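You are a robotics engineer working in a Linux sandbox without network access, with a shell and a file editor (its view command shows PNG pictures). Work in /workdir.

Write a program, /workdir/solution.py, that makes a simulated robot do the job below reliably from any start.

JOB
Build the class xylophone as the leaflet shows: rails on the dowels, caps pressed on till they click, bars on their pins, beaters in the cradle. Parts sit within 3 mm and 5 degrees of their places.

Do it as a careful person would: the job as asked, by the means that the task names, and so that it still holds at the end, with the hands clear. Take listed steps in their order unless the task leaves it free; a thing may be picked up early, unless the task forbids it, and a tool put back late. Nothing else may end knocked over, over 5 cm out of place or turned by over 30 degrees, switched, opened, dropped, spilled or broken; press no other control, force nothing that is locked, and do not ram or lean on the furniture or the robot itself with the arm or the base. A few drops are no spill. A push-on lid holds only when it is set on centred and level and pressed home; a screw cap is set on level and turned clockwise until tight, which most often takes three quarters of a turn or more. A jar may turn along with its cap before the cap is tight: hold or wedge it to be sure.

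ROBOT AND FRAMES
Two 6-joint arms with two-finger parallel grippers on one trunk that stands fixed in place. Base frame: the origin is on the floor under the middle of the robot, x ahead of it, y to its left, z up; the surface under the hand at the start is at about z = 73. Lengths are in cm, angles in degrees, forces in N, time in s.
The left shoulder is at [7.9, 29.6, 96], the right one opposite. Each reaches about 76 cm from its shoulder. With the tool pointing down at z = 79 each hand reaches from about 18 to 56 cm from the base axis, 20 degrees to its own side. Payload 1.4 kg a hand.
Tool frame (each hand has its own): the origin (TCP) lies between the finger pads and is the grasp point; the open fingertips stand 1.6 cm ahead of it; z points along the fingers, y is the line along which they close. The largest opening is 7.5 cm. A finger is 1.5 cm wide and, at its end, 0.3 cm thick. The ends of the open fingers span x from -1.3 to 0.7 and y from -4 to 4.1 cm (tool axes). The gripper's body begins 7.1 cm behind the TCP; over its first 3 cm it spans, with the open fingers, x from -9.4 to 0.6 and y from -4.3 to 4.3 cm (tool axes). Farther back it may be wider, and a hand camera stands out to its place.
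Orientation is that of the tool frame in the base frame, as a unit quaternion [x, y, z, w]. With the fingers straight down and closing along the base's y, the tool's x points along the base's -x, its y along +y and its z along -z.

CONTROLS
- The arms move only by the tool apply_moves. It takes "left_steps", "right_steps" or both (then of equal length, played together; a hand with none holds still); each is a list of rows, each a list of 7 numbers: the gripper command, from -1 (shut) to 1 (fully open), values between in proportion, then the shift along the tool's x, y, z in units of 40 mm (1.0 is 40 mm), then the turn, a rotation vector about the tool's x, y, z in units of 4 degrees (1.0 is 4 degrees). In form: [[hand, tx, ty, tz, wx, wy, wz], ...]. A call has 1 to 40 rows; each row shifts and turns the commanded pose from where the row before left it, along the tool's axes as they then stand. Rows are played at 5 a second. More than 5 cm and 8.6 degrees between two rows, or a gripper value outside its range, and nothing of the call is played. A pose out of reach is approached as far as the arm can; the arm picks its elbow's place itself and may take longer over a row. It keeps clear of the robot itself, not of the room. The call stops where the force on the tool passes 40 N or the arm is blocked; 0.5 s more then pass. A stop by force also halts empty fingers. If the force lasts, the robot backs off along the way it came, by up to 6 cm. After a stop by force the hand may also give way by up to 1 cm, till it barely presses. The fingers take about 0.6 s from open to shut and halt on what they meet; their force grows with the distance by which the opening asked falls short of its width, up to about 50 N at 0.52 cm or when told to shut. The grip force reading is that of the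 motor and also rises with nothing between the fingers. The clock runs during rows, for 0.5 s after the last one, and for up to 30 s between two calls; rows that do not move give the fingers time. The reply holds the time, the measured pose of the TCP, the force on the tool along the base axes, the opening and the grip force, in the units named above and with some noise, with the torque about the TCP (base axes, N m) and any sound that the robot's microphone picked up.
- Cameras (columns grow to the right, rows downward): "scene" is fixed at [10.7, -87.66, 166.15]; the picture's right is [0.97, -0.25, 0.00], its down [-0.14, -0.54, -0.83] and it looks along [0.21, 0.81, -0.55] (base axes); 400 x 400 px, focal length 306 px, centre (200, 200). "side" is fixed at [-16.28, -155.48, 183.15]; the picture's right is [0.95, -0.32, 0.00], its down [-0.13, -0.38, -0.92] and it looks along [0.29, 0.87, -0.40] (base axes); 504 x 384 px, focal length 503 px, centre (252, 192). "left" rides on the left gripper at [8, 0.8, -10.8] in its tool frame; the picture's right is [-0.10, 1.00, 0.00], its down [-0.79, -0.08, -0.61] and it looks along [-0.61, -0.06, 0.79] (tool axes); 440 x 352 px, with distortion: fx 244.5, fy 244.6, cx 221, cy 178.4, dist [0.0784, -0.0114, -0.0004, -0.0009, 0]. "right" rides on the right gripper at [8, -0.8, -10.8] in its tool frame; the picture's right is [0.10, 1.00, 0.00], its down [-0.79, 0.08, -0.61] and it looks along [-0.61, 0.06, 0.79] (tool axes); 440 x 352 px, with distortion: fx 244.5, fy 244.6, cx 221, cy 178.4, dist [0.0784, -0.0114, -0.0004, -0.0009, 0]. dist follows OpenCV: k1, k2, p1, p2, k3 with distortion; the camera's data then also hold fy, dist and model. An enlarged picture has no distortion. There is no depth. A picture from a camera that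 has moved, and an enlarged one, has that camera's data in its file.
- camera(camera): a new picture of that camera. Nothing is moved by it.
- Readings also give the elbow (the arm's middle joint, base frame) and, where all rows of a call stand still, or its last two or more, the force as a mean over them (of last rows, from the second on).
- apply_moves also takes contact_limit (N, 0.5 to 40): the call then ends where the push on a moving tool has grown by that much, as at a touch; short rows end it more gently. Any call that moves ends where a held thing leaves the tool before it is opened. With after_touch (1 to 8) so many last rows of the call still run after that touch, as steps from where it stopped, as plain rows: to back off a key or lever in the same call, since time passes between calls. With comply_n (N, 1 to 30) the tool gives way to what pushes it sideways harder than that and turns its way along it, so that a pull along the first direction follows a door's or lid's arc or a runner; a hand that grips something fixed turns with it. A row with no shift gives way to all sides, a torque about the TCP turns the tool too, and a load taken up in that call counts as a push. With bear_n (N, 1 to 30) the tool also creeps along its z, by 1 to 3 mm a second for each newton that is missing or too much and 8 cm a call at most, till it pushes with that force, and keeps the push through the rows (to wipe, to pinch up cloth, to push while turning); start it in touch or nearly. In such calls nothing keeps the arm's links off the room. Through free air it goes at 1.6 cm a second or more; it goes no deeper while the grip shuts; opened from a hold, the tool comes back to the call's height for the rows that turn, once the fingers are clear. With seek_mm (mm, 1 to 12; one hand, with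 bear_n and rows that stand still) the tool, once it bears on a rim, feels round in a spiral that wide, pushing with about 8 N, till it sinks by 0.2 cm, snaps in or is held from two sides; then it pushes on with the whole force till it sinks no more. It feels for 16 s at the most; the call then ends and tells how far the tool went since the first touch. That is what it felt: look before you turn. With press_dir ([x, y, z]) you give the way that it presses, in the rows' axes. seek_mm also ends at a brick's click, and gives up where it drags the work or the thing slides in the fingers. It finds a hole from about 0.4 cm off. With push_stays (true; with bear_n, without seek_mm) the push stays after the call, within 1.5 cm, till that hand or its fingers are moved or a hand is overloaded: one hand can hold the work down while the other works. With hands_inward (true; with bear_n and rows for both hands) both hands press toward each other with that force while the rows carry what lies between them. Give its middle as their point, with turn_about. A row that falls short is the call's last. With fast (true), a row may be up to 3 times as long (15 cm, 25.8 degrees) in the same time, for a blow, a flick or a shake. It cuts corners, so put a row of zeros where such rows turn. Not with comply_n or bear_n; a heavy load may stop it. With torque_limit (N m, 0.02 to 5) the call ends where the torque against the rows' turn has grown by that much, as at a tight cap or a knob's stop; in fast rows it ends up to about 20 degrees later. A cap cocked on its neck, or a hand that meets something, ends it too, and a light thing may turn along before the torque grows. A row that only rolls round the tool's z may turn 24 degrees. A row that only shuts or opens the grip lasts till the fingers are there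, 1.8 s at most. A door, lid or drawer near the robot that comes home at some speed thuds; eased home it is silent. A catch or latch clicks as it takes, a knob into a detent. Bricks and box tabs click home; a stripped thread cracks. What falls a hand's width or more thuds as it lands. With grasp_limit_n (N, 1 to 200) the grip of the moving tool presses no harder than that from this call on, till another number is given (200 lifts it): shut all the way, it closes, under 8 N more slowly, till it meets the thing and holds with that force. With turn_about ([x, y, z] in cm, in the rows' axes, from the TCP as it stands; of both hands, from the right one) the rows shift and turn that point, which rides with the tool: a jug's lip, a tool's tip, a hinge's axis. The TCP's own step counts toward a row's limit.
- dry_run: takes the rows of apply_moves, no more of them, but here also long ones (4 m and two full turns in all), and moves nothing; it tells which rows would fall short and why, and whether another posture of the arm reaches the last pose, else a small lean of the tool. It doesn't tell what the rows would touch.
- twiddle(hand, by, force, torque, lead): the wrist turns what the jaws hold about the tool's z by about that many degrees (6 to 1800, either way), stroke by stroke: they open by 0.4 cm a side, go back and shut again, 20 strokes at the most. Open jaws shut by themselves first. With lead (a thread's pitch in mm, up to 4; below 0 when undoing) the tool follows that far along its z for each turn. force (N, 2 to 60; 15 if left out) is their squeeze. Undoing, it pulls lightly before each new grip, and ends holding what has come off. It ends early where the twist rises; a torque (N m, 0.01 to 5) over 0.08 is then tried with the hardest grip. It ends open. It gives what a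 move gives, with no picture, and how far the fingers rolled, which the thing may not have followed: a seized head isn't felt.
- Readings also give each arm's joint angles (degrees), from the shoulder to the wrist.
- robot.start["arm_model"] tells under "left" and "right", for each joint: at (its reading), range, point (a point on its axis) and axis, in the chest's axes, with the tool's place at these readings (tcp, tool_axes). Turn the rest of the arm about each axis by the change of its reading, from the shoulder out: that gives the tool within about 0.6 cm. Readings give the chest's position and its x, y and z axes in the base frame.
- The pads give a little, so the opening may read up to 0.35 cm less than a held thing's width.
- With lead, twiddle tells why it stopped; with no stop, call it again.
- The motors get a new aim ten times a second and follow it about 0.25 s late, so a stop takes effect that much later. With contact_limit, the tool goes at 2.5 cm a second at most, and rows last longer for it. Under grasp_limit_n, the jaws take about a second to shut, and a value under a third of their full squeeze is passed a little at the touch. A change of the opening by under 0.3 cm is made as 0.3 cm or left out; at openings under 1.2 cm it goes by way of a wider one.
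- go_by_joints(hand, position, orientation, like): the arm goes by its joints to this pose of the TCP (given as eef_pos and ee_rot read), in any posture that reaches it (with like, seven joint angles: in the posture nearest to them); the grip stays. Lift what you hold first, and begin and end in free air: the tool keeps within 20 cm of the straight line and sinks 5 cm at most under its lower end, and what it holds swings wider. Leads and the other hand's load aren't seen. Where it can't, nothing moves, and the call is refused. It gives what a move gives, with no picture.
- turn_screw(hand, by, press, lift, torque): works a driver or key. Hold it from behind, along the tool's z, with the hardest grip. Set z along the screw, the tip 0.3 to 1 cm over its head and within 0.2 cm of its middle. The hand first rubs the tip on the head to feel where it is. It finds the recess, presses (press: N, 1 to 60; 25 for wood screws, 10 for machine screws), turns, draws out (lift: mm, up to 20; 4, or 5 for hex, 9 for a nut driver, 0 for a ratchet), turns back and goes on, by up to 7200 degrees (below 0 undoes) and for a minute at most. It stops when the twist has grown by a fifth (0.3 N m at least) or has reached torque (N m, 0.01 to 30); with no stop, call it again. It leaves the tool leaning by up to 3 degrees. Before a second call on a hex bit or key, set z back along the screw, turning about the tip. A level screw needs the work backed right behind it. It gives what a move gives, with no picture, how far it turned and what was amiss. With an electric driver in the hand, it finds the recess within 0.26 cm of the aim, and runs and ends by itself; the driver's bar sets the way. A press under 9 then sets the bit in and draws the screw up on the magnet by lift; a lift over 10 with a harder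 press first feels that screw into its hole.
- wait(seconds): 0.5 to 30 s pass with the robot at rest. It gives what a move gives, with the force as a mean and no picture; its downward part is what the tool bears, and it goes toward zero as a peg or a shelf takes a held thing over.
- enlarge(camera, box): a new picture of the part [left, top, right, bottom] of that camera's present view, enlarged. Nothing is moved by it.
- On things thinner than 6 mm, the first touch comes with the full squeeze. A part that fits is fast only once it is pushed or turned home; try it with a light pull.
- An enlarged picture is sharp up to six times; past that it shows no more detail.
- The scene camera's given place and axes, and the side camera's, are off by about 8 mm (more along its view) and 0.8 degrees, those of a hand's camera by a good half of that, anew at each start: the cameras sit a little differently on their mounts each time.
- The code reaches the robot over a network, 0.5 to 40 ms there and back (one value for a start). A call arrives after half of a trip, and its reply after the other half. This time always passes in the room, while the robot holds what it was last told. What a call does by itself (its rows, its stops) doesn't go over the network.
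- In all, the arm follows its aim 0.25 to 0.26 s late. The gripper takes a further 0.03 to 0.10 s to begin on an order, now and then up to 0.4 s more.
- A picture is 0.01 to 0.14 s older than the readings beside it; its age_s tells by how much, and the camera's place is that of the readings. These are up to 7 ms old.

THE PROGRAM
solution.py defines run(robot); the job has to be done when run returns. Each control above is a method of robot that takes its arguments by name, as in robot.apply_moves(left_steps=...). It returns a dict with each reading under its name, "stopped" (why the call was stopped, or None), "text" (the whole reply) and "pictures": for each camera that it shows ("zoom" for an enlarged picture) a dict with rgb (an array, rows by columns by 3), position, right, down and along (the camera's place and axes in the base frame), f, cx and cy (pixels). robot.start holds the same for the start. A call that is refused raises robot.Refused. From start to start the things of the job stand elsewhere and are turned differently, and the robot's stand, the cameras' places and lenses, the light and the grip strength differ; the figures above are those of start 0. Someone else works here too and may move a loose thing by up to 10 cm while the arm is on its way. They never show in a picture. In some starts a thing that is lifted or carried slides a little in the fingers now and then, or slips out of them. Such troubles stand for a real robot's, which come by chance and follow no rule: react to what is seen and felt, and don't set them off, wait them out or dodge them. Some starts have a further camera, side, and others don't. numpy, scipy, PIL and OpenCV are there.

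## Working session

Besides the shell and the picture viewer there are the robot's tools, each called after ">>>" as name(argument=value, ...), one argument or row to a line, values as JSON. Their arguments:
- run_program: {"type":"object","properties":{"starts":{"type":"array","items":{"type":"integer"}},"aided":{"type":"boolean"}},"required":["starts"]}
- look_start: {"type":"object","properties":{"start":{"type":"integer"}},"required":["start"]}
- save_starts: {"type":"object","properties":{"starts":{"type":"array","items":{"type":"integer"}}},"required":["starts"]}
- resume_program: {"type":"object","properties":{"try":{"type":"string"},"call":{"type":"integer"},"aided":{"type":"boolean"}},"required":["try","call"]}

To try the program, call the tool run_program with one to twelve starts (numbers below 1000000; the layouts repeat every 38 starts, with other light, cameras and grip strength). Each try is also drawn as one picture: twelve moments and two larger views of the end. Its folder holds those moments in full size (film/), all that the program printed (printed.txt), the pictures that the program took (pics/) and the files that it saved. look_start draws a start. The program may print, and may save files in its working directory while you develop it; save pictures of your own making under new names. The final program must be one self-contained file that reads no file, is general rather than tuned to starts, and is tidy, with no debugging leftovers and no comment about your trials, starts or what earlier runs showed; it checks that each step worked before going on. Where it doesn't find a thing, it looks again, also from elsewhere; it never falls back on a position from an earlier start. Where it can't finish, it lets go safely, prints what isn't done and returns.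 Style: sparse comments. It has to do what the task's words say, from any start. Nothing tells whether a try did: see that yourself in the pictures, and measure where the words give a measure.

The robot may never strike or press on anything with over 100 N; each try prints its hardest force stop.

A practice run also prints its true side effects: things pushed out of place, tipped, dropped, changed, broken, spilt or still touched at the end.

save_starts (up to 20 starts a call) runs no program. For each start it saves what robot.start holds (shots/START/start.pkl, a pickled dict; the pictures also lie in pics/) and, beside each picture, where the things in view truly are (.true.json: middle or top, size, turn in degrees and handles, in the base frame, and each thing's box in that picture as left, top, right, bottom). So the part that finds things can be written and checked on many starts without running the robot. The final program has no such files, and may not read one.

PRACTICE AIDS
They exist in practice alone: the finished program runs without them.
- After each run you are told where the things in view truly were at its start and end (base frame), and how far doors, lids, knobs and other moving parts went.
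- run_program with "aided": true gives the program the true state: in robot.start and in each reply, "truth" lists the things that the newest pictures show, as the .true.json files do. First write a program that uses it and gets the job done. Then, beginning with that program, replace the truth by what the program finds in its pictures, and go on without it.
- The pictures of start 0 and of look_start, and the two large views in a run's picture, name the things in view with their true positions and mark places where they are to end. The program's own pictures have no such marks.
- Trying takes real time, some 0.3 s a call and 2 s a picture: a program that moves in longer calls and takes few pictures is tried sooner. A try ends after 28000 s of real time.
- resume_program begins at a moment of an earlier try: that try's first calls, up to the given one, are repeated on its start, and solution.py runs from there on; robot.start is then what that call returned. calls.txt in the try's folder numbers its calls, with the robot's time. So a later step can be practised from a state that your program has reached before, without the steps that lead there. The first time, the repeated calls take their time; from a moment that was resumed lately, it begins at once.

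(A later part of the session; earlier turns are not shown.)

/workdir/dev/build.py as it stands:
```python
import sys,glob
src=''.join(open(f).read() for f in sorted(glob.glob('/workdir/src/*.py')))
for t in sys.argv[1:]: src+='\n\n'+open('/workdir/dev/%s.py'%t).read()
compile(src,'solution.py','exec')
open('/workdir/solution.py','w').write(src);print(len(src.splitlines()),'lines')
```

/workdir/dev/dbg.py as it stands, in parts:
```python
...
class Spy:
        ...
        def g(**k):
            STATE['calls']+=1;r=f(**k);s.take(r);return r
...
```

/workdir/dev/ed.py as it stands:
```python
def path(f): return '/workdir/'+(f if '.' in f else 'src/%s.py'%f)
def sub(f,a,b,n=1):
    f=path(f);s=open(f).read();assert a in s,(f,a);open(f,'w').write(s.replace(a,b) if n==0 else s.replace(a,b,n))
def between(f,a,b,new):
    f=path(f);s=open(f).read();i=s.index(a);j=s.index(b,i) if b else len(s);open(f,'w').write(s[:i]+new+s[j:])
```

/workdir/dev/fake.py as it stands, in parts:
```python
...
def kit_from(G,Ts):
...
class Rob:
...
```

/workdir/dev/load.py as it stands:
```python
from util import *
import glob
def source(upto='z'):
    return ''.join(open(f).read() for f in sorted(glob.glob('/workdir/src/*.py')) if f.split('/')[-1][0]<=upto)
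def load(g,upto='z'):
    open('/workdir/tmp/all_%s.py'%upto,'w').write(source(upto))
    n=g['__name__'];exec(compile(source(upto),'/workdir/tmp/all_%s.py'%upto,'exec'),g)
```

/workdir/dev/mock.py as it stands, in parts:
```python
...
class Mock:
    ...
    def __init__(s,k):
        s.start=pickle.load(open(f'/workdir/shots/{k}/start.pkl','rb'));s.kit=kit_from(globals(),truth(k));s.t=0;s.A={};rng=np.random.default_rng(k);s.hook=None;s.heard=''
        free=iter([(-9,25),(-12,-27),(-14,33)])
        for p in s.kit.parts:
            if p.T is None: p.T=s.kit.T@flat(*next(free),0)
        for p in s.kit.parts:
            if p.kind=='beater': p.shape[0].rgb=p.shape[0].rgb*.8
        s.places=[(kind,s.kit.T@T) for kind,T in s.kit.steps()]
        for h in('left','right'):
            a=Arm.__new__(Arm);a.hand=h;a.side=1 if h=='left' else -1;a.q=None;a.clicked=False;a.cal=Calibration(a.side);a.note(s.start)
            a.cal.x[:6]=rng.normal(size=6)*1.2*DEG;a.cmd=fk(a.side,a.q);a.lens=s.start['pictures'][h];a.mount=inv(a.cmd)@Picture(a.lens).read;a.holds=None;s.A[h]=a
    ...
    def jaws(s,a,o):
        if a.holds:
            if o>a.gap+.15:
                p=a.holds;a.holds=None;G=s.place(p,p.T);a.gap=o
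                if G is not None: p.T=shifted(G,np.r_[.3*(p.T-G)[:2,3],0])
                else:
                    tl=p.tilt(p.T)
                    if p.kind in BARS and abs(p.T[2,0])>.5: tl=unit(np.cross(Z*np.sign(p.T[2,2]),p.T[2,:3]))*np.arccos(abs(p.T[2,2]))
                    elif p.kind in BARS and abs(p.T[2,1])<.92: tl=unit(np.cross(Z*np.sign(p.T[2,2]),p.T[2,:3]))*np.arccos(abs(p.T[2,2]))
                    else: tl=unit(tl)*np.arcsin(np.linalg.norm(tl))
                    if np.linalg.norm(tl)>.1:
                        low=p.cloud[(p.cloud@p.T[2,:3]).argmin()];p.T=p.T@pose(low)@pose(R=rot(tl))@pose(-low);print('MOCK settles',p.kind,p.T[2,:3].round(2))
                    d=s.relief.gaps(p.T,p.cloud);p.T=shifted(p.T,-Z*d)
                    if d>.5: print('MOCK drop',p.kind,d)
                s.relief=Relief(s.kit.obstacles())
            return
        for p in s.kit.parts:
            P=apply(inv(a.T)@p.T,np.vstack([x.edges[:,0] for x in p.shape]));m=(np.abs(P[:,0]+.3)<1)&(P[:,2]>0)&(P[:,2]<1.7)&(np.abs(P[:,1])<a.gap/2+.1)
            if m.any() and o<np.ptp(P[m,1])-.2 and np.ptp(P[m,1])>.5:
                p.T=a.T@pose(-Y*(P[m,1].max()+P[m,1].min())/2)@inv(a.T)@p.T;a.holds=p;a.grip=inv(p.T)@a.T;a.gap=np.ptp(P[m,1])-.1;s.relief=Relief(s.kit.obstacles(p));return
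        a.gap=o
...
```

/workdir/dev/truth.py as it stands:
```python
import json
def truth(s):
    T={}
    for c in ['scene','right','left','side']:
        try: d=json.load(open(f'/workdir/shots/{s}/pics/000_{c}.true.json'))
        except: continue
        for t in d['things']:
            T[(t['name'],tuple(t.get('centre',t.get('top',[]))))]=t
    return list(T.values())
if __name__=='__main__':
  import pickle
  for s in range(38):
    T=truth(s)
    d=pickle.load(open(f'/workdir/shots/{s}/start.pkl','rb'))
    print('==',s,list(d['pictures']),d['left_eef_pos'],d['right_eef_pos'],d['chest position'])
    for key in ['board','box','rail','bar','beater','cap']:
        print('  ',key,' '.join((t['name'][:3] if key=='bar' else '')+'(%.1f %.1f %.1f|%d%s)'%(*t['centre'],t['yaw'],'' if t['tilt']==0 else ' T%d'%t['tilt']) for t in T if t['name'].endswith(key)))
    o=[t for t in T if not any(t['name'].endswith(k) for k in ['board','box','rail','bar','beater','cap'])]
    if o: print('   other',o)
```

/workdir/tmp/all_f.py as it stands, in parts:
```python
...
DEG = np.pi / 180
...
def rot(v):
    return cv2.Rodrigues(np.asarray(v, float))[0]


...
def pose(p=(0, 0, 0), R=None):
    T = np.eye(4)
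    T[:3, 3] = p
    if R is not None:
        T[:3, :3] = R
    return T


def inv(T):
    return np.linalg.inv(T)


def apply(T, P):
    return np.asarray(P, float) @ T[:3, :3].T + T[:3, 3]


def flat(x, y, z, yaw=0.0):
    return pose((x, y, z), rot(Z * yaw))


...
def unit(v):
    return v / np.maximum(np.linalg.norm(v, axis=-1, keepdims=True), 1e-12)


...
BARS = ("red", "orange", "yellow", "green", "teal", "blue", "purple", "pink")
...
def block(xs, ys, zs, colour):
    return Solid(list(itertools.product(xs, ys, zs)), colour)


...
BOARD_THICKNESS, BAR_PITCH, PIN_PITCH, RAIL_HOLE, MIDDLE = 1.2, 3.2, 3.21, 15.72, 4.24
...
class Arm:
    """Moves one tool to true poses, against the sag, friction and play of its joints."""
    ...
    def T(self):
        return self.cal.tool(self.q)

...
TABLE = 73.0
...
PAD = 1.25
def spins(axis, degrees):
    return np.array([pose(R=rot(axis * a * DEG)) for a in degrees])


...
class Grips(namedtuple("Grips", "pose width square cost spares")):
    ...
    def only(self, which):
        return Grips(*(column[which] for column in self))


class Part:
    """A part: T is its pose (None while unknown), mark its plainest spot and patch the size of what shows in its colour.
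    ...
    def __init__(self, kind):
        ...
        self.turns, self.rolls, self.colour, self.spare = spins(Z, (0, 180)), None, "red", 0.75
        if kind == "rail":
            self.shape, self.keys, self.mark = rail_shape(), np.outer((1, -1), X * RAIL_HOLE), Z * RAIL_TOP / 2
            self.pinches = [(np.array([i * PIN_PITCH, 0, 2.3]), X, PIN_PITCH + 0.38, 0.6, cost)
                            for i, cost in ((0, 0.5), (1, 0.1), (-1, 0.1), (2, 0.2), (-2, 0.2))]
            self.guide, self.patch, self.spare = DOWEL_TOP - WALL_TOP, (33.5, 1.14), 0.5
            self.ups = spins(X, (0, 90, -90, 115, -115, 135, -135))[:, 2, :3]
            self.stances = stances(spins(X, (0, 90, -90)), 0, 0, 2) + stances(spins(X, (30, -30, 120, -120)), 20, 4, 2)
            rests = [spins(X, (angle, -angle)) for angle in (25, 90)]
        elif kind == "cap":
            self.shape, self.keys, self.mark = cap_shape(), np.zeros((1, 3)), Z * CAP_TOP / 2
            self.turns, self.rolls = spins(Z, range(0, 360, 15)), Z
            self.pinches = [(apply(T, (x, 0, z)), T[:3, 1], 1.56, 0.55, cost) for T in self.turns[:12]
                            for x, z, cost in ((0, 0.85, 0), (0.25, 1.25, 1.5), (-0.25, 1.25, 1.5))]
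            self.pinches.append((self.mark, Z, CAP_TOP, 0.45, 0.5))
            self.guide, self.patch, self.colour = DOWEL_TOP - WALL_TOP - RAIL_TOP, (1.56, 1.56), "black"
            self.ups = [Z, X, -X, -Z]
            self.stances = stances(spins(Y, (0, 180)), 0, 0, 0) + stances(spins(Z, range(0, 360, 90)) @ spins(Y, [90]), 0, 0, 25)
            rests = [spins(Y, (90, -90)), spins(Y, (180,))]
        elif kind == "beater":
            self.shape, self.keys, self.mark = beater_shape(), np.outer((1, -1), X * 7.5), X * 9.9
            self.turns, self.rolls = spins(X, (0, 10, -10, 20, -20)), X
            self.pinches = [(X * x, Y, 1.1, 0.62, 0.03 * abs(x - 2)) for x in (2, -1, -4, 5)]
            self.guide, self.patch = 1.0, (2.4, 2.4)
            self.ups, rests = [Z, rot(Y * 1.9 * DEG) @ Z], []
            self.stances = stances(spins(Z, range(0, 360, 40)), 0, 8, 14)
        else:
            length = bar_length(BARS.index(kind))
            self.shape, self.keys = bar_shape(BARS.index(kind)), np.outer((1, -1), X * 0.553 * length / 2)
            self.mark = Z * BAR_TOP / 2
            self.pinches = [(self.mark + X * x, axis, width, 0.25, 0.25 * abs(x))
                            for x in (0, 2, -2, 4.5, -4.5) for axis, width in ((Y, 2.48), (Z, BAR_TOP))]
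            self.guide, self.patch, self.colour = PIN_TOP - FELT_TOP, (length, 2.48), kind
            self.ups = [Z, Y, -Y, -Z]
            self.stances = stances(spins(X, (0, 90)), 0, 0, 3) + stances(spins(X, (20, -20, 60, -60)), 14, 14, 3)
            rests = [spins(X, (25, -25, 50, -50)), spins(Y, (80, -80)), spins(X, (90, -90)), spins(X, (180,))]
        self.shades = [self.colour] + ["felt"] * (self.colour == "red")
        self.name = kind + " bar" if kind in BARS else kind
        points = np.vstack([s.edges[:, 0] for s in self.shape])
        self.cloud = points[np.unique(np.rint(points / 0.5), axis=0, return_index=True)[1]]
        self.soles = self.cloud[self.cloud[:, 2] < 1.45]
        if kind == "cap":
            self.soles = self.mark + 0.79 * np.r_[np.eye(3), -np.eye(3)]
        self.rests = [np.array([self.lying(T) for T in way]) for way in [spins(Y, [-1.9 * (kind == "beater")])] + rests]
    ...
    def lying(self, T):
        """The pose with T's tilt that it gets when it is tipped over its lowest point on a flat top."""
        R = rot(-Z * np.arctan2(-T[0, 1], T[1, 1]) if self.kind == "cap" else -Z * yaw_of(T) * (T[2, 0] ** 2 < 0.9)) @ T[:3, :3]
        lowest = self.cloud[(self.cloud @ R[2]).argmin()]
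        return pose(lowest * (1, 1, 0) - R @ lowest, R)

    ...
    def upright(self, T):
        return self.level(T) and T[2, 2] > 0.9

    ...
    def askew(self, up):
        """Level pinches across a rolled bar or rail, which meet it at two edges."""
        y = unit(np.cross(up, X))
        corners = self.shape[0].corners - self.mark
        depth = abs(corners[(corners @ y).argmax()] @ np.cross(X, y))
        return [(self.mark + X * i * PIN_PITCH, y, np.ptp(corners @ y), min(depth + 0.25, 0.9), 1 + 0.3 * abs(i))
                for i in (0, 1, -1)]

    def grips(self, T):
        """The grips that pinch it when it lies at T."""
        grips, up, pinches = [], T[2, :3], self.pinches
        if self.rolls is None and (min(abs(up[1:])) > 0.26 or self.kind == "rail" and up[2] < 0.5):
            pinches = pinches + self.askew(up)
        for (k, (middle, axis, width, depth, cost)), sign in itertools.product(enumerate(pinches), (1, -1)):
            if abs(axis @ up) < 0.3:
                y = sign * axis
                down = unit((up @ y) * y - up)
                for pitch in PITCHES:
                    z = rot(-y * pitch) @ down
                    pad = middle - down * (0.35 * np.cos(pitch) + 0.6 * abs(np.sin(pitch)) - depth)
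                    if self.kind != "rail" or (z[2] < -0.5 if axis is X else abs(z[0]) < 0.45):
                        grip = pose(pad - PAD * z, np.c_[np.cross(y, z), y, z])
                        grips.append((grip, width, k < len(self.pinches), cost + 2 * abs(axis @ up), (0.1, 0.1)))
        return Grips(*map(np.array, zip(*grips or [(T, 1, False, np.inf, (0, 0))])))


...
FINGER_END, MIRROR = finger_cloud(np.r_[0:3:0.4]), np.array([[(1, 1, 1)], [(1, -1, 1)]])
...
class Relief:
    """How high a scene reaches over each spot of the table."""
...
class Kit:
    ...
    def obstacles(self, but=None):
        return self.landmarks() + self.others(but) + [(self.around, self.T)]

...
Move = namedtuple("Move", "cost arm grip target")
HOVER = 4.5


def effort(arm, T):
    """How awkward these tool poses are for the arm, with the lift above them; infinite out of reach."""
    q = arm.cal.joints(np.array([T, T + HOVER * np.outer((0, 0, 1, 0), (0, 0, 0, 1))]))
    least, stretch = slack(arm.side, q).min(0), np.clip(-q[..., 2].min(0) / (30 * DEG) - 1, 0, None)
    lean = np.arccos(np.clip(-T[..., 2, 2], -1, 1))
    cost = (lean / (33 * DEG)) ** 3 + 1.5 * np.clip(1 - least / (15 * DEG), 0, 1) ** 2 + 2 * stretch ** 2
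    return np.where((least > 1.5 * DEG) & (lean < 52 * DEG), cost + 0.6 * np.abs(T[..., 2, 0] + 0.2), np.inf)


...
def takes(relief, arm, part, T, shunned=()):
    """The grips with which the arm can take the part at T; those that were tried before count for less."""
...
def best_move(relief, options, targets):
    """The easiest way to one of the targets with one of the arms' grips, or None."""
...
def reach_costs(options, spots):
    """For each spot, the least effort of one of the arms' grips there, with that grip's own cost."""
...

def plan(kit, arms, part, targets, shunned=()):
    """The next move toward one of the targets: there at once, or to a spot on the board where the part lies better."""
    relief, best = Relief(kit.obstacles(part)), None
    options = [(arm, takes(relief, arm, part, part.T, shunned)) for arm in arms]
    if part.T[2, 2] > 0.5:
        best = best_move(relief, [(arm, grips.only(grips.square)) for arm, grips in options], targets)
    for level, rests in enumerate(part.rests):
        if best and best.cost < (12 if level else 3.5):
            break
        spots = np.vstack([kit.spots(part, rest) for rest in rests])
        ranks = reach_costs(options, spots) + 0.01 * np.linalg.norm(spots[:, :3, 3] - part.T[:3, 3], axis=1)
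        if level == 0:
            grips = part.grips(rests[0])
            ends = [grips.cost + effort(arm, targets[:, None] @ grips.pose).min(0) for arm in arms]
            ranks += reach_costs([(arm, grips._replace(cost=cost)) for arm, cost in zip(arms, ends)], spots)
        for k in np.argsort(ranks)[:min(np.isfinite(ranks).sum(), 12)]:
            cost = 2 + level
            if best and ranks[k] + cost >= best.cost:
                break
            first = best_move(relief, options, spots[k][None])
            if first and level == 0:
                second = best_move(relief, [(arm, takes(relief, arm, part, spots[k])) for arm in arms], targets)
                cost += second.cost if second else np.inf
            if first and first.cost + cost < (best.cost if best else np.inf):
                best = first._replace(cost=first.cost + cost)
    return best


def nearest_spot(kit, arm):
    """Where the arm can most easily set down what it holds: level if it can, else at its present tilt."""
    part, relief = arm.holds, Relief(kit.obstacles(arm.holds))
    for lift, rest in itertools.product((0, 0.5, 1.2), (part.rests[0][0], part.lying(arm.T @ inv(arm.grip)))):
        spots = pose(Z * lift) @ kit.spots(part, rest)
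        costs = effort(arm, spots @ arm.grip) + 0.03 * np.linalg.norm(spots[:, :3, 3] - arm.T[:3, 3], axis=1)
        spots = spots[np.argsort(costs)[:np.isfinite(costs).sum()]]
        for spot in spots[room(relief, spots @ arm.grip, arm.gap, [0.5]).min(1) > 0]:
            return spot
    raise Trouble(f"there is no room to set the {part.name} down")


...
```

```bash
cd /workdir/dev; cat > e.py <<'E'
from ed import *
sub('f_plan','''        if best and best.cost < (12 if level else 3.5):
            break
''','''        if level and part.upright(part.T) or best and (level or best.cost < 3.5):
            break
''')
sub('f_plan','cost = 2 + level','cost = 2')
sub('e_kit','''        corners = self.shape[0].corners - self.mark
        depth = abs(corners[(corners @ y).argmax()] @ np.cross(X, y))
        return [(self.mark + X * i * PIN_PITCH, y, np.ptp(corners @ y), min(depth + 0.25, 0.9), 1 + 0.3 * abs(i))
                for i in (0, 1, -1)]
''','''        corners = np.vstack([s.corners for s in self.shape[:2]]) - self.mark
        across, heights = corners @ y, corners @ unit(up - up[0] * X)
        depth = -min(heights[side * across > (side * across).max() - 0.1].max() for side in (1, -1))
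        middle = self.mark + y * (across.max() + across.min()) / 2
        return [(middle + X * i * PIN_PITCH, y, np.ptp(across), np.clip(depth + 0.25, 0.25, 0.9), 1 + 0.3 * abs(i))
                for i in (0, 1, -1)]
''')
sub('e_kit','''                    if self.kind != "rail" or (z[2] < -0.5 if axis is X else abs(z[0]) < 0.45):
                        grip = pose(pad - PAD * z, np.c_[np.cross(y, z), y, z])
                        grips.append((grip, width, k < len(self.pinches), cost + 2 * abs(axis @ up), (0.1, 0.1)))
''','''                    grip = pose(pad - PAD * z, np.c_[np.cross(y, z), y, z])
                    if self.kind != "rail" or (apply(grip, FINGER_END)[:, 2].min() > 1.3 if axis is X else abs(z[0]) < 0.3):
                        grips.append((grip, width, k < len(self.pinches), cost + 2 * abs(axis @ up), (0.1, 0.1)))
''')
sub('dev/mock.py',"""            if p.kind=='beater': p.shape""","""            if p.kind in BARS: p.shape=p.shape+[block((e*(p.patch[0]/2-1.35)-.5,e*(p.patch[0]/2-1.35)+.5),ys,(1.09,1.103),'black' if p.kind=='yellow' else 'paper') for e in(1,-1) for ys in((-.5,-.25),(.25,.5))]
            if p.kind=='beater': p.shape""")
sub('dev/mock.py',"m=(np.abs(P[:,0]+.3)<1)&","m=(P[:,0]<.6)&(P[:,0]>-.62-.75*(1.6-P[:,2]))&")
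E
python3 e.py; cat > t50.py <<'E'
from fake import *
k=int(sys.argv[1]);kit=kit_from(globals(),truth(k));r=Rob(k);arms=[Arm(r,h) for h in('left','right')]
np.set_printoptions(precision=2,suppress=True,linewidth=200)
steps=list(kit.steps())
for spec in sys.argv[2:]:
    i,x,y,yaw,ax,deg,*z=spec.split(',');p=kit.parts[int(i)];old=p.T
    p.T=kit.T@flat(float(x),float(y),float(z[0]) if z else 0,float(yaw)*DEG)@p.lying(pose(R=rot(dict(X=X,Y=Y)[ax]*float(deg)*DEG)))
    t0=time.time();m=plan(kit,arms,p,kit.T@steps[int(i)][1]@p.turns)
    print(spec,p.kind,'%.1fs'%(time.time()-t0),m and '%s cost %.1f w %.2f sq %d lean %.0f -> %.0f up %s at %s'%(m.arm.hand,m.cost,m.grip.width,m.grip.square,np.arccos(-(p.T@m.grip.pose)[2,2])/DEG,np.arccos(-(m.target@m.grip.pose)[2,2])/DEG,m.target[2,:3],apply(inv(kit.T),m.target[:3,3])));p.T=old
E
python3 t50.py 3 6,-14,26,20,X,90 6,-14,26,100,X,90 6,-14,26,20,X,180 6,-14,26,90,X,180 13,-14,26,0,X,180 13,-14,26,90,X,180 13,-14,26,90,X,40 13,-14,26,90,X,130 2,-14,26,0,Y,90 2,-14,26,90,Y,90 2,-14,26,180,Y,90 2,-14,26,0,Y,180  0,-17,0,90,X,90 0,-17,0,90,X,-90 0,-17,0,90,X,115 0,-17,0,90,X,-135 0,-17,0,90,X,20 0,4,0,90,X,90,4 0,4,0,90,X,-90,4; python3 - <<'E'
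from fake import *
for k in 'rail','cap','red','beater':
    p=Part(k);g=p.grips(np.eye(4));print(k,len(g.pose),sorted(set(np.round(np.arcsin(g.pose[:,2,0])/DEG))))
E
```

```text
6,-14,26,20,X,90 red 0.5s right cost 6.5 w 1.10 sq 1 lean 20 -> 44 up [0.   0.77 0.64] at [-10.56  27.     0.95]
6,-14,26,100,X,90 red 0.5s left cost 4.8 w 1.10 sq 1 lean 10 -> 41 up [0.   0.77 0.64] at [-10.56  27.     0.95]
6,-14,26,20,X,180 red 0.8s None
6,-14,26,90,X,180 red 0.8s None
13,-14,26,0,X,180 pink 0.8s left cost 2.1 w 2.48 sq 1 lean 5 -> 5 up [ 0.  0. -1.] at [-14.5   24.29   1.1 ]
13,-14,26,90,X,180 pink 0.6s left cost 11.2 w 2.48 sq 1 lean 50 -> 50 up [0.98 0.   0.17] at [-11.52  28.29   5.91]
13,-14,26,90,X,40 pink 0.6s left cost 3.1 w 2.61 sq 0 lean 10 -> 14 up [0.   0.77 0.64] at [-13.62  26.78   0.95]
13,-14,26,90,X,130 pink 0.7s left cost 10.6 w 2.44 sq 0 lean 50 -> 47 up [0.98 0.   0.17] at [-12.29  21.52   5.91]
2,-14,26,0,Y,90 cap 2.1s left cost 2.1 w 1.56 sq 1 lean 5 -> 5 up [-1.  0.  0.] at [-14.26  26.55   0.76]
2,-14,26,90,Y,90 cap 2.5s left cost 2.1 w 1.56 sq 1 lean 10 -> 10 up [-1.  0.  0.] at [-14.    26.48   0.76]
2,-14,26,180,Y,90 cap 1.8s left cost 2.2 w 1.56 sq 1 lean 5 -> 5 up [-1.  0.  0.] at [-13.74  26.55   0.76]
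2,-14,26,0,Y,180 cap 2.6s left cost 2.1 w 1.56 sq 1 lean 10 -> 10 up [-0.  0. -1.] at [-14.37  26.35   1.32]
0,-17,0,90,X,90 rail 0.7s None
0,-17,0,90,X,-90 rail 0.7s right cost 3.1 w 1.42 sq 0 lean 10 -> 10 up [ 0. -1.  0.] at [4.09 0.   4.9 ]
0,-17,0,90,X,115 rail 0.8s right cost 3.6 w 1.91 sq 0 lean 5 -> 25 up [0. 1. 0.] at [4.39 0.   4.9 ]
0,-17,0,90,X,-135 rail 0.8s None
0,-17,0,90,X,20 rail 0.1s right cost 0.5 w 3.59 sq 1 lean 5 -> 15 up [0. 0. 1.] at [8.26 0.   4.  ]
0,4,0,90,X,90,4 rail 0.8s right cost 3.3 w 3.59 sq 1 lean 5 -> 5 up [0. 1. 0.] at [4.39 0.   4.9 ]
0,4,0,90,X,-90,4 rail 0.7s right cost 3.1 w 1.42 sq 0 lean 10 -> 10 up [ 0. -1.  0.] at [4.09 0.   4.9 ]
rail 210 [np.float64(-50.0), np.float64(-45.0), np.float64(-40.0), np.float64(-35.0), np.float64(-30.0), np.float64(-25.0), np.float64(-20.0), np.float64(-15.0), np.float64(-10.0), np.float64(-5.0), np.float64(0.0), np.float64(5.0), np.float64(10.0), np.float64(15.0), np.float64(20.0), np.float64(25.0), np.float64(30.0), np.float64(35.0), np.float64(40.0), np.float64(45.0), np.float64(50.0)]
cap 1512 [np.float64(-50.0), np.float64(-45.0), np.float64(-40.0), np.float64(-35.0), np.float64(-30.0), np.float64(-25.0), np.float64(-20.0), np.float64(-15.0), np.float64(-10.0), np.float64(-5.0), np.float64(0.0), np.float64(5.0), np.float64(10.0), np.float64(15.0), np.float64(20.0), np.float64(25.0), np.float64(30.0), np.float64(35.0), np.float64(40.0), np.float64(45.0), np.float64(50.0)]
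red 210 [np.float64(-50.0), np.float64(-45.0), np.float64(-40.0), np.float64(-35.0), np.float64(-30.0), np.float64(-25.0), np.float64(-20.0), np.float64(-15.0), np.float64(-10.0), np.float64(-5.0), np.float64(0.0), np.float64(5.0), np.float64(10.0), np.float64(15.0), np.float64(20.0), np.float64(25.0), np.float64(30.0), np.float64(35.0), np.float64(40.0), np.float64(45.0), np.float64(50.0)]
beater 168 [np.float64(-50.0), np.float64(-45.0), np.float64(-40.0), np.float64(-35.0), np.float64(-30.0), np.float64(-25.0), np.float64(-20.0), np.float64(-15.0), np.float64(-10.0), np.float64(-5.0), np.float64(0.0), np.float64(5.0), np.float64(10.0), np.float64(15.0), np.float64(20.0), np.float64(25.0), np.float64(30.0), np.float64(35.0), np.float64(40.0), np.float64(45.0), np.float64(50.0)]
```

```bash
cd /workdir/dev; cat > e.py <<'E'
from ed import *
sub('e_kit',"rests = [spins(Y, (90, -90)), spins(Y, (180,))]","rests = [spins(Y, (20, -20)), spins(Y, (90, -90, 110, -110)), spins(Y, (180,))]")
sub('e_kit',"rests = [spins(X, (angle, -angle)) for angle in (25, 90)]","rests = [spins(X, (20, -20, 35, -35)), spins(X, (90, -90))]")
sub('dev/t50.py',"    t0=time","""    saved=[(q.T,q.fitted) for q in kit.parts]
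    for j in range(int(i)): kit.parts[j].T=kit.T@steps[j][1];kit.parts[j].fitted=True
    t0=time""")
sub('dev/t50.py',";p.T=old","\n    for q,(T,f) in zip(kit.parts,saved): q.T,q.fitted=T,f\n    p.T=old")
E
python3 e.py; for k in 3 7; do python3 t50.py $k 6,-14,26,20,X,180 6,-14,26,90,X,180 6,-14,6,90,X,180 6,-14,6,0,X,180 13,-14,26,0,X,180 2,-14,26,0,Y,90 2,-14,26,90,Y,90 2,-14,26,180,Y,90 2,-14,26,0,Y,180  1,-17,0,90,X,90 1,-17,0,90,X,-90 1,-17,0,90,X,115 1,-17,0,90,X,-135 0,4,0,90,X,90,4 0,4,0,90,X,-90,4 0,4,0,90,X,115,4 0,4,0,90,X,-115,4 > ../tmp/m$k.txt & done; wait; cat ../tmp/m3.txt ../tmp/m7.txt
```

```text
6,-14,26,20,X,180 red 1.0s right cost 11.4 w 2.48 sq 1 lean 50 -> 50 up [-0.98  0.    0.17] at [-14.    -4.98   8.37]
6,-14,26,90,X,180 red 1.1s left cost 11.1 w 2.48 sq 1 lean 50 -> 50 up [0.98 0.   0.17] at [-14.    19.98   8.37]
6,-14,6,90,X,180 red 0.8s None
6,-14,6,0,X,180 red 1.0s right cost 2.1 w 2.48 sq 1 lean 5 -> 5 up [ 0.  0. -1.] at [-14.52   3.     1.1 ]
13,-14,26,0,X,180 pink 3.3s left cost 2.1 w 2.48 sq 1 lean 5 -> 5 up [ 0.  0. -1.] at [-14.5   24.29   1.1 ]
2,-14,26,0,Y,90 cap 3.3s left cost 5.1 w 1.56 sq 1 lean 35 -> 35 up [-0.34  0.    0.94] at [-14.    26.96   0.25]
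2,-14,26,90,Y,90 cap 4.1s left cost 5.1 w 1.56 sq 1 lean 35 -> 35 up [-0.34  0.    0.94] at [-14.    24.04   0.25]
2,-14,26,180,Y,90 cap 4.9s left cost 2.2 w 1.56 sq 1 lean 5 -> 5 up [-1.  0.  0.] at [-13.74  26.55   0.76]
2,-14,26,0,Y,180 cap 7.3s left cost 2.1 w 1.56 sq 1 lean 10 -> 10 up [-0.  0. -1.] at [-14.37  26.35   1.32]
1,-17,0,90,X,90 rail 1.0s right cost 4.1 w 3.59 sq 1 lean 20 -> 35 up [0.   0.57 0.82] at [4.4  0.   4.52]
1,-17,0,90,X,-90 rail 1.2s left cost 3.1 w 1.42 sq 0 lean 10 -> 10 up [ 0. -1.  0.] at [-17.15   0.     0.9 ]
1,-17,0,90,X,115 rail 1.3s right cost 3.6 w 1.91 sq 0 lean 5 -> 25 up [0. 1. 0.] at [4.39 0.   4.9 ]
1,-17,0,90,X,-135 rail 1.3s right cost 6.4 w 2.09 sq 0 lean 5 -> 45 up [ 0. -1.  0.] at [4.39 0.   4.9 ]
0,4,0,90,X,90,4 rail 1.2s right cost 3.3 w 3.59 sq 1 lean 5 -> 5 up [0. 1. 0.] at [4.39 0.   4.9 ]
0,4,0,90,X,-90,4 rail 0.9s right cost 8.1 w 3.59 sq 1 lean 50 -> 5 up [ 0.   -0.57  0.82] at [4.08 0.   4.52]
0,4,0,90,X,115,4 rail 1.1s right cost 3.6 w 1.91 sq 0 lean 10 -> 27 up [0. 1. 0.] at [4.39 0.   4.9 ]
0,4,0,90,X,-115,4 rail 1.2s right cost 4.3 w 1.91 sq 0 lean 5 -> 25 up [ 0. -1.  0.] at [4.39 0.   4.9 ]
6,-14,26,20,X,180 red 1.0s left cost 9.9 w 2.48 sq 1 lean 50 -> 50 up [-0.98  0.    0.17] at [-14.    19.98   8.37]
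6,-14,26,90,X,180 red 1.1s left cost 11.0 w 2.48 sq 1 lean 50 -> 50 up [0.98 0.   0.17] at [-14.    19.98   8.37]
6,-14,6,90,X,180 red 0.8s None
6,-14,6,0,X,180 red 0.9s right cost 9.9 w 2.48 sq 1 lean 50 -> 50 up [-0.98  0.    0.17] at [-14.    -1.98   8.37]
13,-14,26,0,X,180 pink 2.9s left cost 10.4 w 2.48 sq 1 lean 50 -> 50 up [-0.98  0.    0.17] at [-11.52  25.29   5.91]
2,-14,26,0,Y,90 cap 3.7s left cost 6.4 w 1.56 sq 1 lean 20 -> 50 up [-0.34  0.    0.94] at [-13.96  27.02   0.25]
2,-14,26,90,Y,90 cap 3.9s left cost 5.1 w 1.56 sq 1 lean 35 -> 35 up [-0.34  0.    0.94] at [-14.    24.04   0.25]
2,-14,26,180,Y,90 cap 5.1s left cost 12.0 w 1.56 sq 1 lean 50 -> 40 up [0. 0. 1.] at [-14.  24.   0.]
2,-14,26,0,Y,180 cap 7.1s left cost 5.1 w 1.56 sq 1 lean 35 -> 35 up [ 0.94  0.   -0.34] at [-14.    26.84   1.16]
1,-17,0,90,X,90 rail 1.0s right cost 4.4 w 3.59 sq 1 lean 20 -> 35 up [0.   0.57 0.82] at [-16.84   0.     0.52]
1,-17,0,90,X,-90 rail 0.4s left cost 9.6 w 3.59 sq 1 lean 45 -> 45 up [0. 0. 1.] at [-17.   0.   0.]
1,-17,0,90,X,115 rail 1.2s None
1,-17,0,90,X,-135 rail 1.4s right cost 6.0 w 2.09 sq 0 lean 0 -> 45 up [ 0. -1.  0.] at [4.39 0.   4.9 ]
0,4,0,90,X,90,4 rail 1.1s None
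0,4,0,90,X,-90,4 rail 1.1s right cost 4.9 w 3.59 sq 1 lean 35 -> 35 up [ 0. -1.  0.] at [4.09 0.   4.9 ]
0,4,0,90,X,115,4 rail 1.1s right cost 5.7 w 1.91 sq 0 lean 15 -> 29 up [0. 1. 0.] at [4.39 0.   4.9 ]
0,4,0,90,X,-115,4 rail 1.1s None
```

```bash
cd /workdir/dev; cat > e.py <<'E'
from ed import *
sub('e_kit',"rests = [spins(Y, (20, -20)), spins(Y, (90, -90, 110, -110)), spins(Y, (180,))]","rests = [spins(Y, (angle, -angle)) for angle in (20, 90, 112)] + [spins(Y, [180])]")
sub('e_kit',"rests = [spins(X, (20, -20, 35, -35)), spins(X, (90, -90))]","rests = [spins(X, (20, -20, 35, -35)), spins(X, (90, -90)), spins(X, (100, -100))]")
sub('e_kit',"spins(X, (90, -90)), spins(X, (180,))]","spins(X, (90, -90)), spins(X, [180])]")
sub('f_plan','''    cost = (lean / (33 * DEG)) ** 3 + 1.5 * np.clip(1 - least / (15 * DEG), 0, 1) ** 2 + 2 * stretch ** 2
    return np.where((least > 1.5 * DEG) & (lean < 52 * DEG), cost + 0.6 * np.abs(T[..., 2, 0] + 0.2), np.inf)
''','''    height = (T[..., 2, :] @ OUTERMOST.T).min(-1) - TABLE
    cost = (lean / (33 * DEG)) ** 3 + 1.5 * np.clip(1 - least / (15 * DEG), 0, 1) ** 2 + 2 * stretch ** 2
    cost += 0.6 * np.abs(T[..., 2, 0] + 0.2) + 2 * (height < BOARD_THICKNESS + 0.6)
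    return np.where((least > 1.5 * DEG) & (lean < 52 * DEG) & (height > 0.6), cost, np.inf)
''')
sub('f_plan','HOVER = 4.5\n','HOVER = 4.5\nOUTERMOST = np.array([(-9.4, 5, -7, 1), (-9.4, -5, -7, 1), (9.7, 3, -9.1, 1), (9.7, -3, -9.1, 1)])\n')
between('f_plan','def plan(','def nearest_spot','''def plan(kit, arms, part, targets, shunned=()):
    """The next move toward one of the targets: there at once, or to a spot on the board where the part lies better.

    Where it will stay as it is set down, a further move has to lead on from there.
    """
    relief, best, goals = Relief(kit.obstacles(part)), None, targets
    options = [(arm, takes(relief, arm, part, part.T, shunned)) for arm in arms]
    if part.T[2, 2] > 0.5:
        best = best_move(relief, [(arm, grips.only(grips.square)) for arm, grips in options], targets)
    for level, rests in enumerate(part.rests):
        if level and part.upright(part.T) or best and (level or best.cost < 3.5):
            break
        stays, spots, ranks = part.level(rests[0]), [], []
        for rest in rests:
            spots.append(kit.spots(part, rest))
            ranks.append(reach_costs(options, spots[-1]))
            if stays:
                grips = part.grips(rest)
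                ends = [grips._replace(cost=grips.cost + effort(arm, goals[:, None] @ grips.pose).min(0)) for arm in arms]
                ranks[-1] += reach_costs(zip(arms, ends), spots[-1])
        spots = np.vstack(spots)
        ranks = np.hstack(ranks) + 0.01 * np.linalg.norm(spots[:, :3, 3] - part.T[:3, 3], axis=1)
        for k in np.argsort(ranks)[:min(np.isfinite(ranks).sum(), 25)]:
            if best and ranks[k] + 2 >= best.cost:
                break
            first, cost = best_move(relief, options, spots[k][None]), 2
            if first and stays:
                second = best_move(relief, [(arm, takes(relief, arm, part, spots[k])) for arm in arms], goals)
                cost += second.cost if second else np.inf
            if first and first.cost + cost < (best.cost if best else np.inf):
                best = first._replace(cost=first.cost + cost)
        goals = np.vstack([goals, np.random.default_rng(0).permutation(spots)[:60]])
    return best


''')
E
python3 e.py; for k in 3 7; do python3 t50.py $k 6,-14,26,20,X,180 6,-14,26,90,X,180 6,-14,6,90,X,180 6,-14,6,0,X,180 13,-14,26,0,X,180 2,-14,26,0,Y,90 2,-14,26,90,Y,90 2,-14,26,180,Y,90 2,-14,26,0,Y,180  1,-17,0,90,X,90 1,-17,0,90,X,-90 1,-17,0,90,X,115 1,-17,0,90,X,-135 0,4,0,90,X,90,4 0,4,0,90,X,-90,4 0,4,0,90,X,115,4 0,4,0,90,X,-115,4 > ../tmp/m$k.txt & done; wait; cat ../tmp/m3.txt ../tmp/m7.txt
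```

```text
6,-14,26,20,X,180 red 0.8s right cost 13.4 w 2.48 sq 1 lean 50 -> 50 up [-0.98  0.    0.17] at [-14.    -4.98   8.37]
6,-14,26,90,X,180 red 1.1s left cost 13.1 w 2.48 sq 1 lean 50 -> 50 up [0.98 0.   0.17] at [-14.    19.98   8.37]
6,-14,6,90,X,180 red 2.7s None
6,-14,6,0,X,180 red 9.1s left cost 12.7 w 2.48 sq 1 lean 5 -> 5 up [ 0.  0. -1.] at [-13.48  27.     1.1 ]
13,-14,26,0,X,180 pink 10.2s left cost 12.0 w 2.48 sq 1 lean 5 -> 5 up [ 0.  0. -1.] at [-10.71  26.5    1.1 ]
2,-14,26,0,Y,90 cap 3.4s left cost 5.1 w 1.56 sq 1 lean 35 -> 35 up [-0.34  0.    0.94] at [-14.    26.96   0.25]
2,-14,26,90,Y,90 cap 4.1s left cost 5.1 w 1.56 sq 1 lean 35 -> 35 up [-0.34  0.    0.94] at [-14.    24.04   0.25]
2,-14,26,180,Y,90 cap 6.9s left cost 5.3 w 1.56 sq 1 lean 5 -> 5 up [-1.  0.  0.] at [-14.    26.48   0.76]
2,-14,26,0,Y,180 cap 8.9s right cost 10.9 w 1.56 sq 1 lean 50 -> 42 up [ 0.93  0.   -0.37] at [-13.89  26.94   1.2 ]
1,-17,0,90,X,90 rail 0.8s right cost 4.1 w 3.59 sq 1 lean 20 -> 35 up [0.   0.57 0.82] at [4.4  0.   4.52]
1,-17,0,90,X,-90 rail 1.4s right cost 5.2 w 1.42 sq 0 lean 10 -> 10 up [ 0. -1.  0.] at [4.09 0.   4.9 ]
1,-17,0,90,X,115 rail 1.6s right cost 3.2 w 1.91 sq 0 lean 10 -> 18 up [ 0.    0.98 -0.17] at [4.16 0.   5.09]
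1,-17,0,90,X,-135 rail 1.6s right cost 5.2 w 2.09 sq 0 lean 5 -> 35 up [ 0.   -0.98 -0.17] at [4.16 0.   5.09]
0,4,0,90,X,90,4 rail 1.1s right cost 10.7 w 1.42 sq 0 lean 5 -> 5 up [0. 1. 0.] at [4.09 0.   4.9 ]
0,4,0,90,X,-90,4 rail 0.8s right cost 8.1 w 3.59 sq 1 lean 50 -> 5 up [ 0.   -0.57  0.82] at [4.08 0.   4.52]
0,4,0,90,X,115,4 rail 1.3s right cost 3.2 w 1.91 sq 0 lean 10 -> 18 up [ 0.    0.98 -0.17] at [4.16 0.   5.09]
0,4,0,90,X,-115,4 rail 1.1s right cost 4.0 w 1.91 sq 0 lean 0 -> 15 up [ 0.   -0.98 -0.17] at [4.16 0.   5.09]
6,-14,26,20,X,180 red 0.8s left cost 11.9 w 2.48 sq 1 lean 50 -> 50 up [-0.98  0.    0.17] at [-14.    19.98   8.37]
6,-14,26,90,X,180 red 1.1s left cost 13.0 w 2.48 sq 1 lean 50 -> 50 up [0.98 0.   0.17] at [-14.    19.98   8.37]
6,-14,6,90,X,180 red 2.6s None
6,-14,6,0,X,180 red 0.8s right cost 11.9 w 2.48 sq 1 lean 50 -> 50 up [-0.98  0.    0.17] at [-14.    -1.98   8.37]
13,-14,26,0,X,180 pink 2.4s left cost 12.4 w 2.48 sq 1 lean 50 -> 50 up [-0.98  0.    0.17] at [-11.52  25.29   5.91]
2,-14,26,0,Y,90 cap 3.4s left cost 6.6 w 1.56 sq 1 lean 25 -> 45 up [-0.34  0.    0.94] at [-14.    26.96   0.25]
2,-14,26,90,Y,90 cap 3.2s left cost 13.1 w 1.56 sq 1 lean 45 -> 45 up [0. 0. 1.] at [-17.  21.   0.]
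2,-14,26,180,Y,90 cap 9.3s left cost 14.0 w 1.56 sq 1 lean 50 -> 40 up [0. 0. 1.] at [-14.  24.   0.]
2,-14,26,0,Y,180 cap 9.5s left cost 4.9 w 1.56 sq 1 lean 35 -> 33 up [ 0.93  0.   -0.37] at [-14.    26.88   1.2 ]
1,-17,0,90,X,90 rail 0.8s right cost 4.4 w 3.59 sq 1 lean 20 -> 35 up [0.   0.57 0.82] at [-16.84   0.     0.52]
1,-17,0,90,X,-90 rail 0.4s left cost 9.7 w 3.59 sq 1 lean 40 -> 50 up [0. 0. 1.] at [-17.   0.   0.]
1,-17,0,90,X,115 rail 1.7s right cost 4.0 w 1.91 sq 0 lean 15 -> 21 up [ 0.    0.98 -0.17] at [4.16 0.   5.09]
1,-17,0,90,X,-135 rail 1.5s right cost 4.8 w 2.09 sq 0 lean 5 -> 35 up [ 0.   -0.98 -0.17] at [4.16 0.   5.09]
0,4,0,90,X,90,4 rail 1.4s None
0,4,0,90,X,-90,4 rail 1.4s right cost 6.4 w 3.59 sq 1 lean 35 -> 45 up [ 0.   -0.98 -0.17] at [4.32 0.   5.09]
0,4,0,90,X,115,4 rail 1.4s right cost 5.3 w 1.91 sq 0 lean 15 -> 21 up [ 0.    0.98 -0.17] at [4.16 0.   5.09]
0,4,0,90,X,-115,4 rail 1.4s None
```

```bash
cd /workdir/dev; cat > e.py <<'E'
from ed import *
sub('f_plan','best and (level or best.cost < 3.5)','best and (level > 1 or best.cost < 3.5)')
sub('f_plan','spots[k][None]), 2\n','spots[k][None]), 2 if stays else 4\n')
E
python3 e.py; python3 build.py dbg; (time python3 mock.py 3 "put(6,-14,26,20,X,90);put(7,-15,-27,100,X,180)" > ../tmp/m1.txt 2>&1 & python3 mock.py 9 "put(2,-14,26,20,Y,90);put(3,-15,-27,100,Y,180);put(0,-17,0,90,X,90)" > ../tmp/m2.txt 2>&1; wait) 2>&1 | grep real; cat ../tmp/m1.txt ../tmp/m2.txt | cut -c1-900
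```

```text
1891 lines
real	3m4.362s
MOCK settles red [ 0.  0. -1.]
MOCK settles red [ 0. -0.  1.]
rai@53 rai@99 cap@144 cap@185 cap@226 cap@269 [277 cap has moved] red@321 set50 lose red set180 lose red set80 lose red ora@470 yel@516 gre@560 tea@606 blu@650 pur@693 [700 purple bar has moved] pin@746 set0 bea@818 bea@861 | looks 9 real 183
not in place: []
MOCK settles rail [-0.  1.  0.]
MOCK settles rail [-0.  1. -0.]
MOCK settles rail [0. 1. 0.]
MOCK settles rail [ 0.  1. -0.]
MOCK settles rail [-0.  1. -0.]
MOCK settles rail [ 0.  1. -0.]
MOCK settles rail [ 0.  1. -0.]
MOCK settles rail [ 0.  1. -0.]
MOCK settles rail [ 0.  1. -0.]
MOCK settles rail [ 0.  1. -0.]
MOCK settles rail [ 0.  1. -0.]
MOCK settles rail [0. 1. 0.]
MOCK settles rail [ 0.  1. -0.]
MOCK settles rail [ 0.  1. -0.]
Not finished: the rail doesn't get to its place. Still to be fitted: rail, rail, cap, cap, cap, cap, red bar, orange bar, yellow bar, green bar, teal bar, blue bar, purple bar, pink bar, beater, beater.
rai@184 lose rail [190 rail isn't where it was] set100 lose rail lose rail [330 rail isn't where it was] set100 lose rail set100 lose rail set100 lose rail set100 lose rail set100 lose rail set100 lose rail set100 lose rail set100 lose rail set100 lose rail set100 lose rail set100 lose rail set100 lose rail set100 lose rail [778 rail doesn't get to its place] | looks 71 real 243
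not in place: ['rail', 'rail', 'cap', 'cap', 'cap', 'cap', 'red', 'orange', 'yellow', 'green', 'teal', 'blue', 'purple', 'pink', 'beater', 'beater']
```

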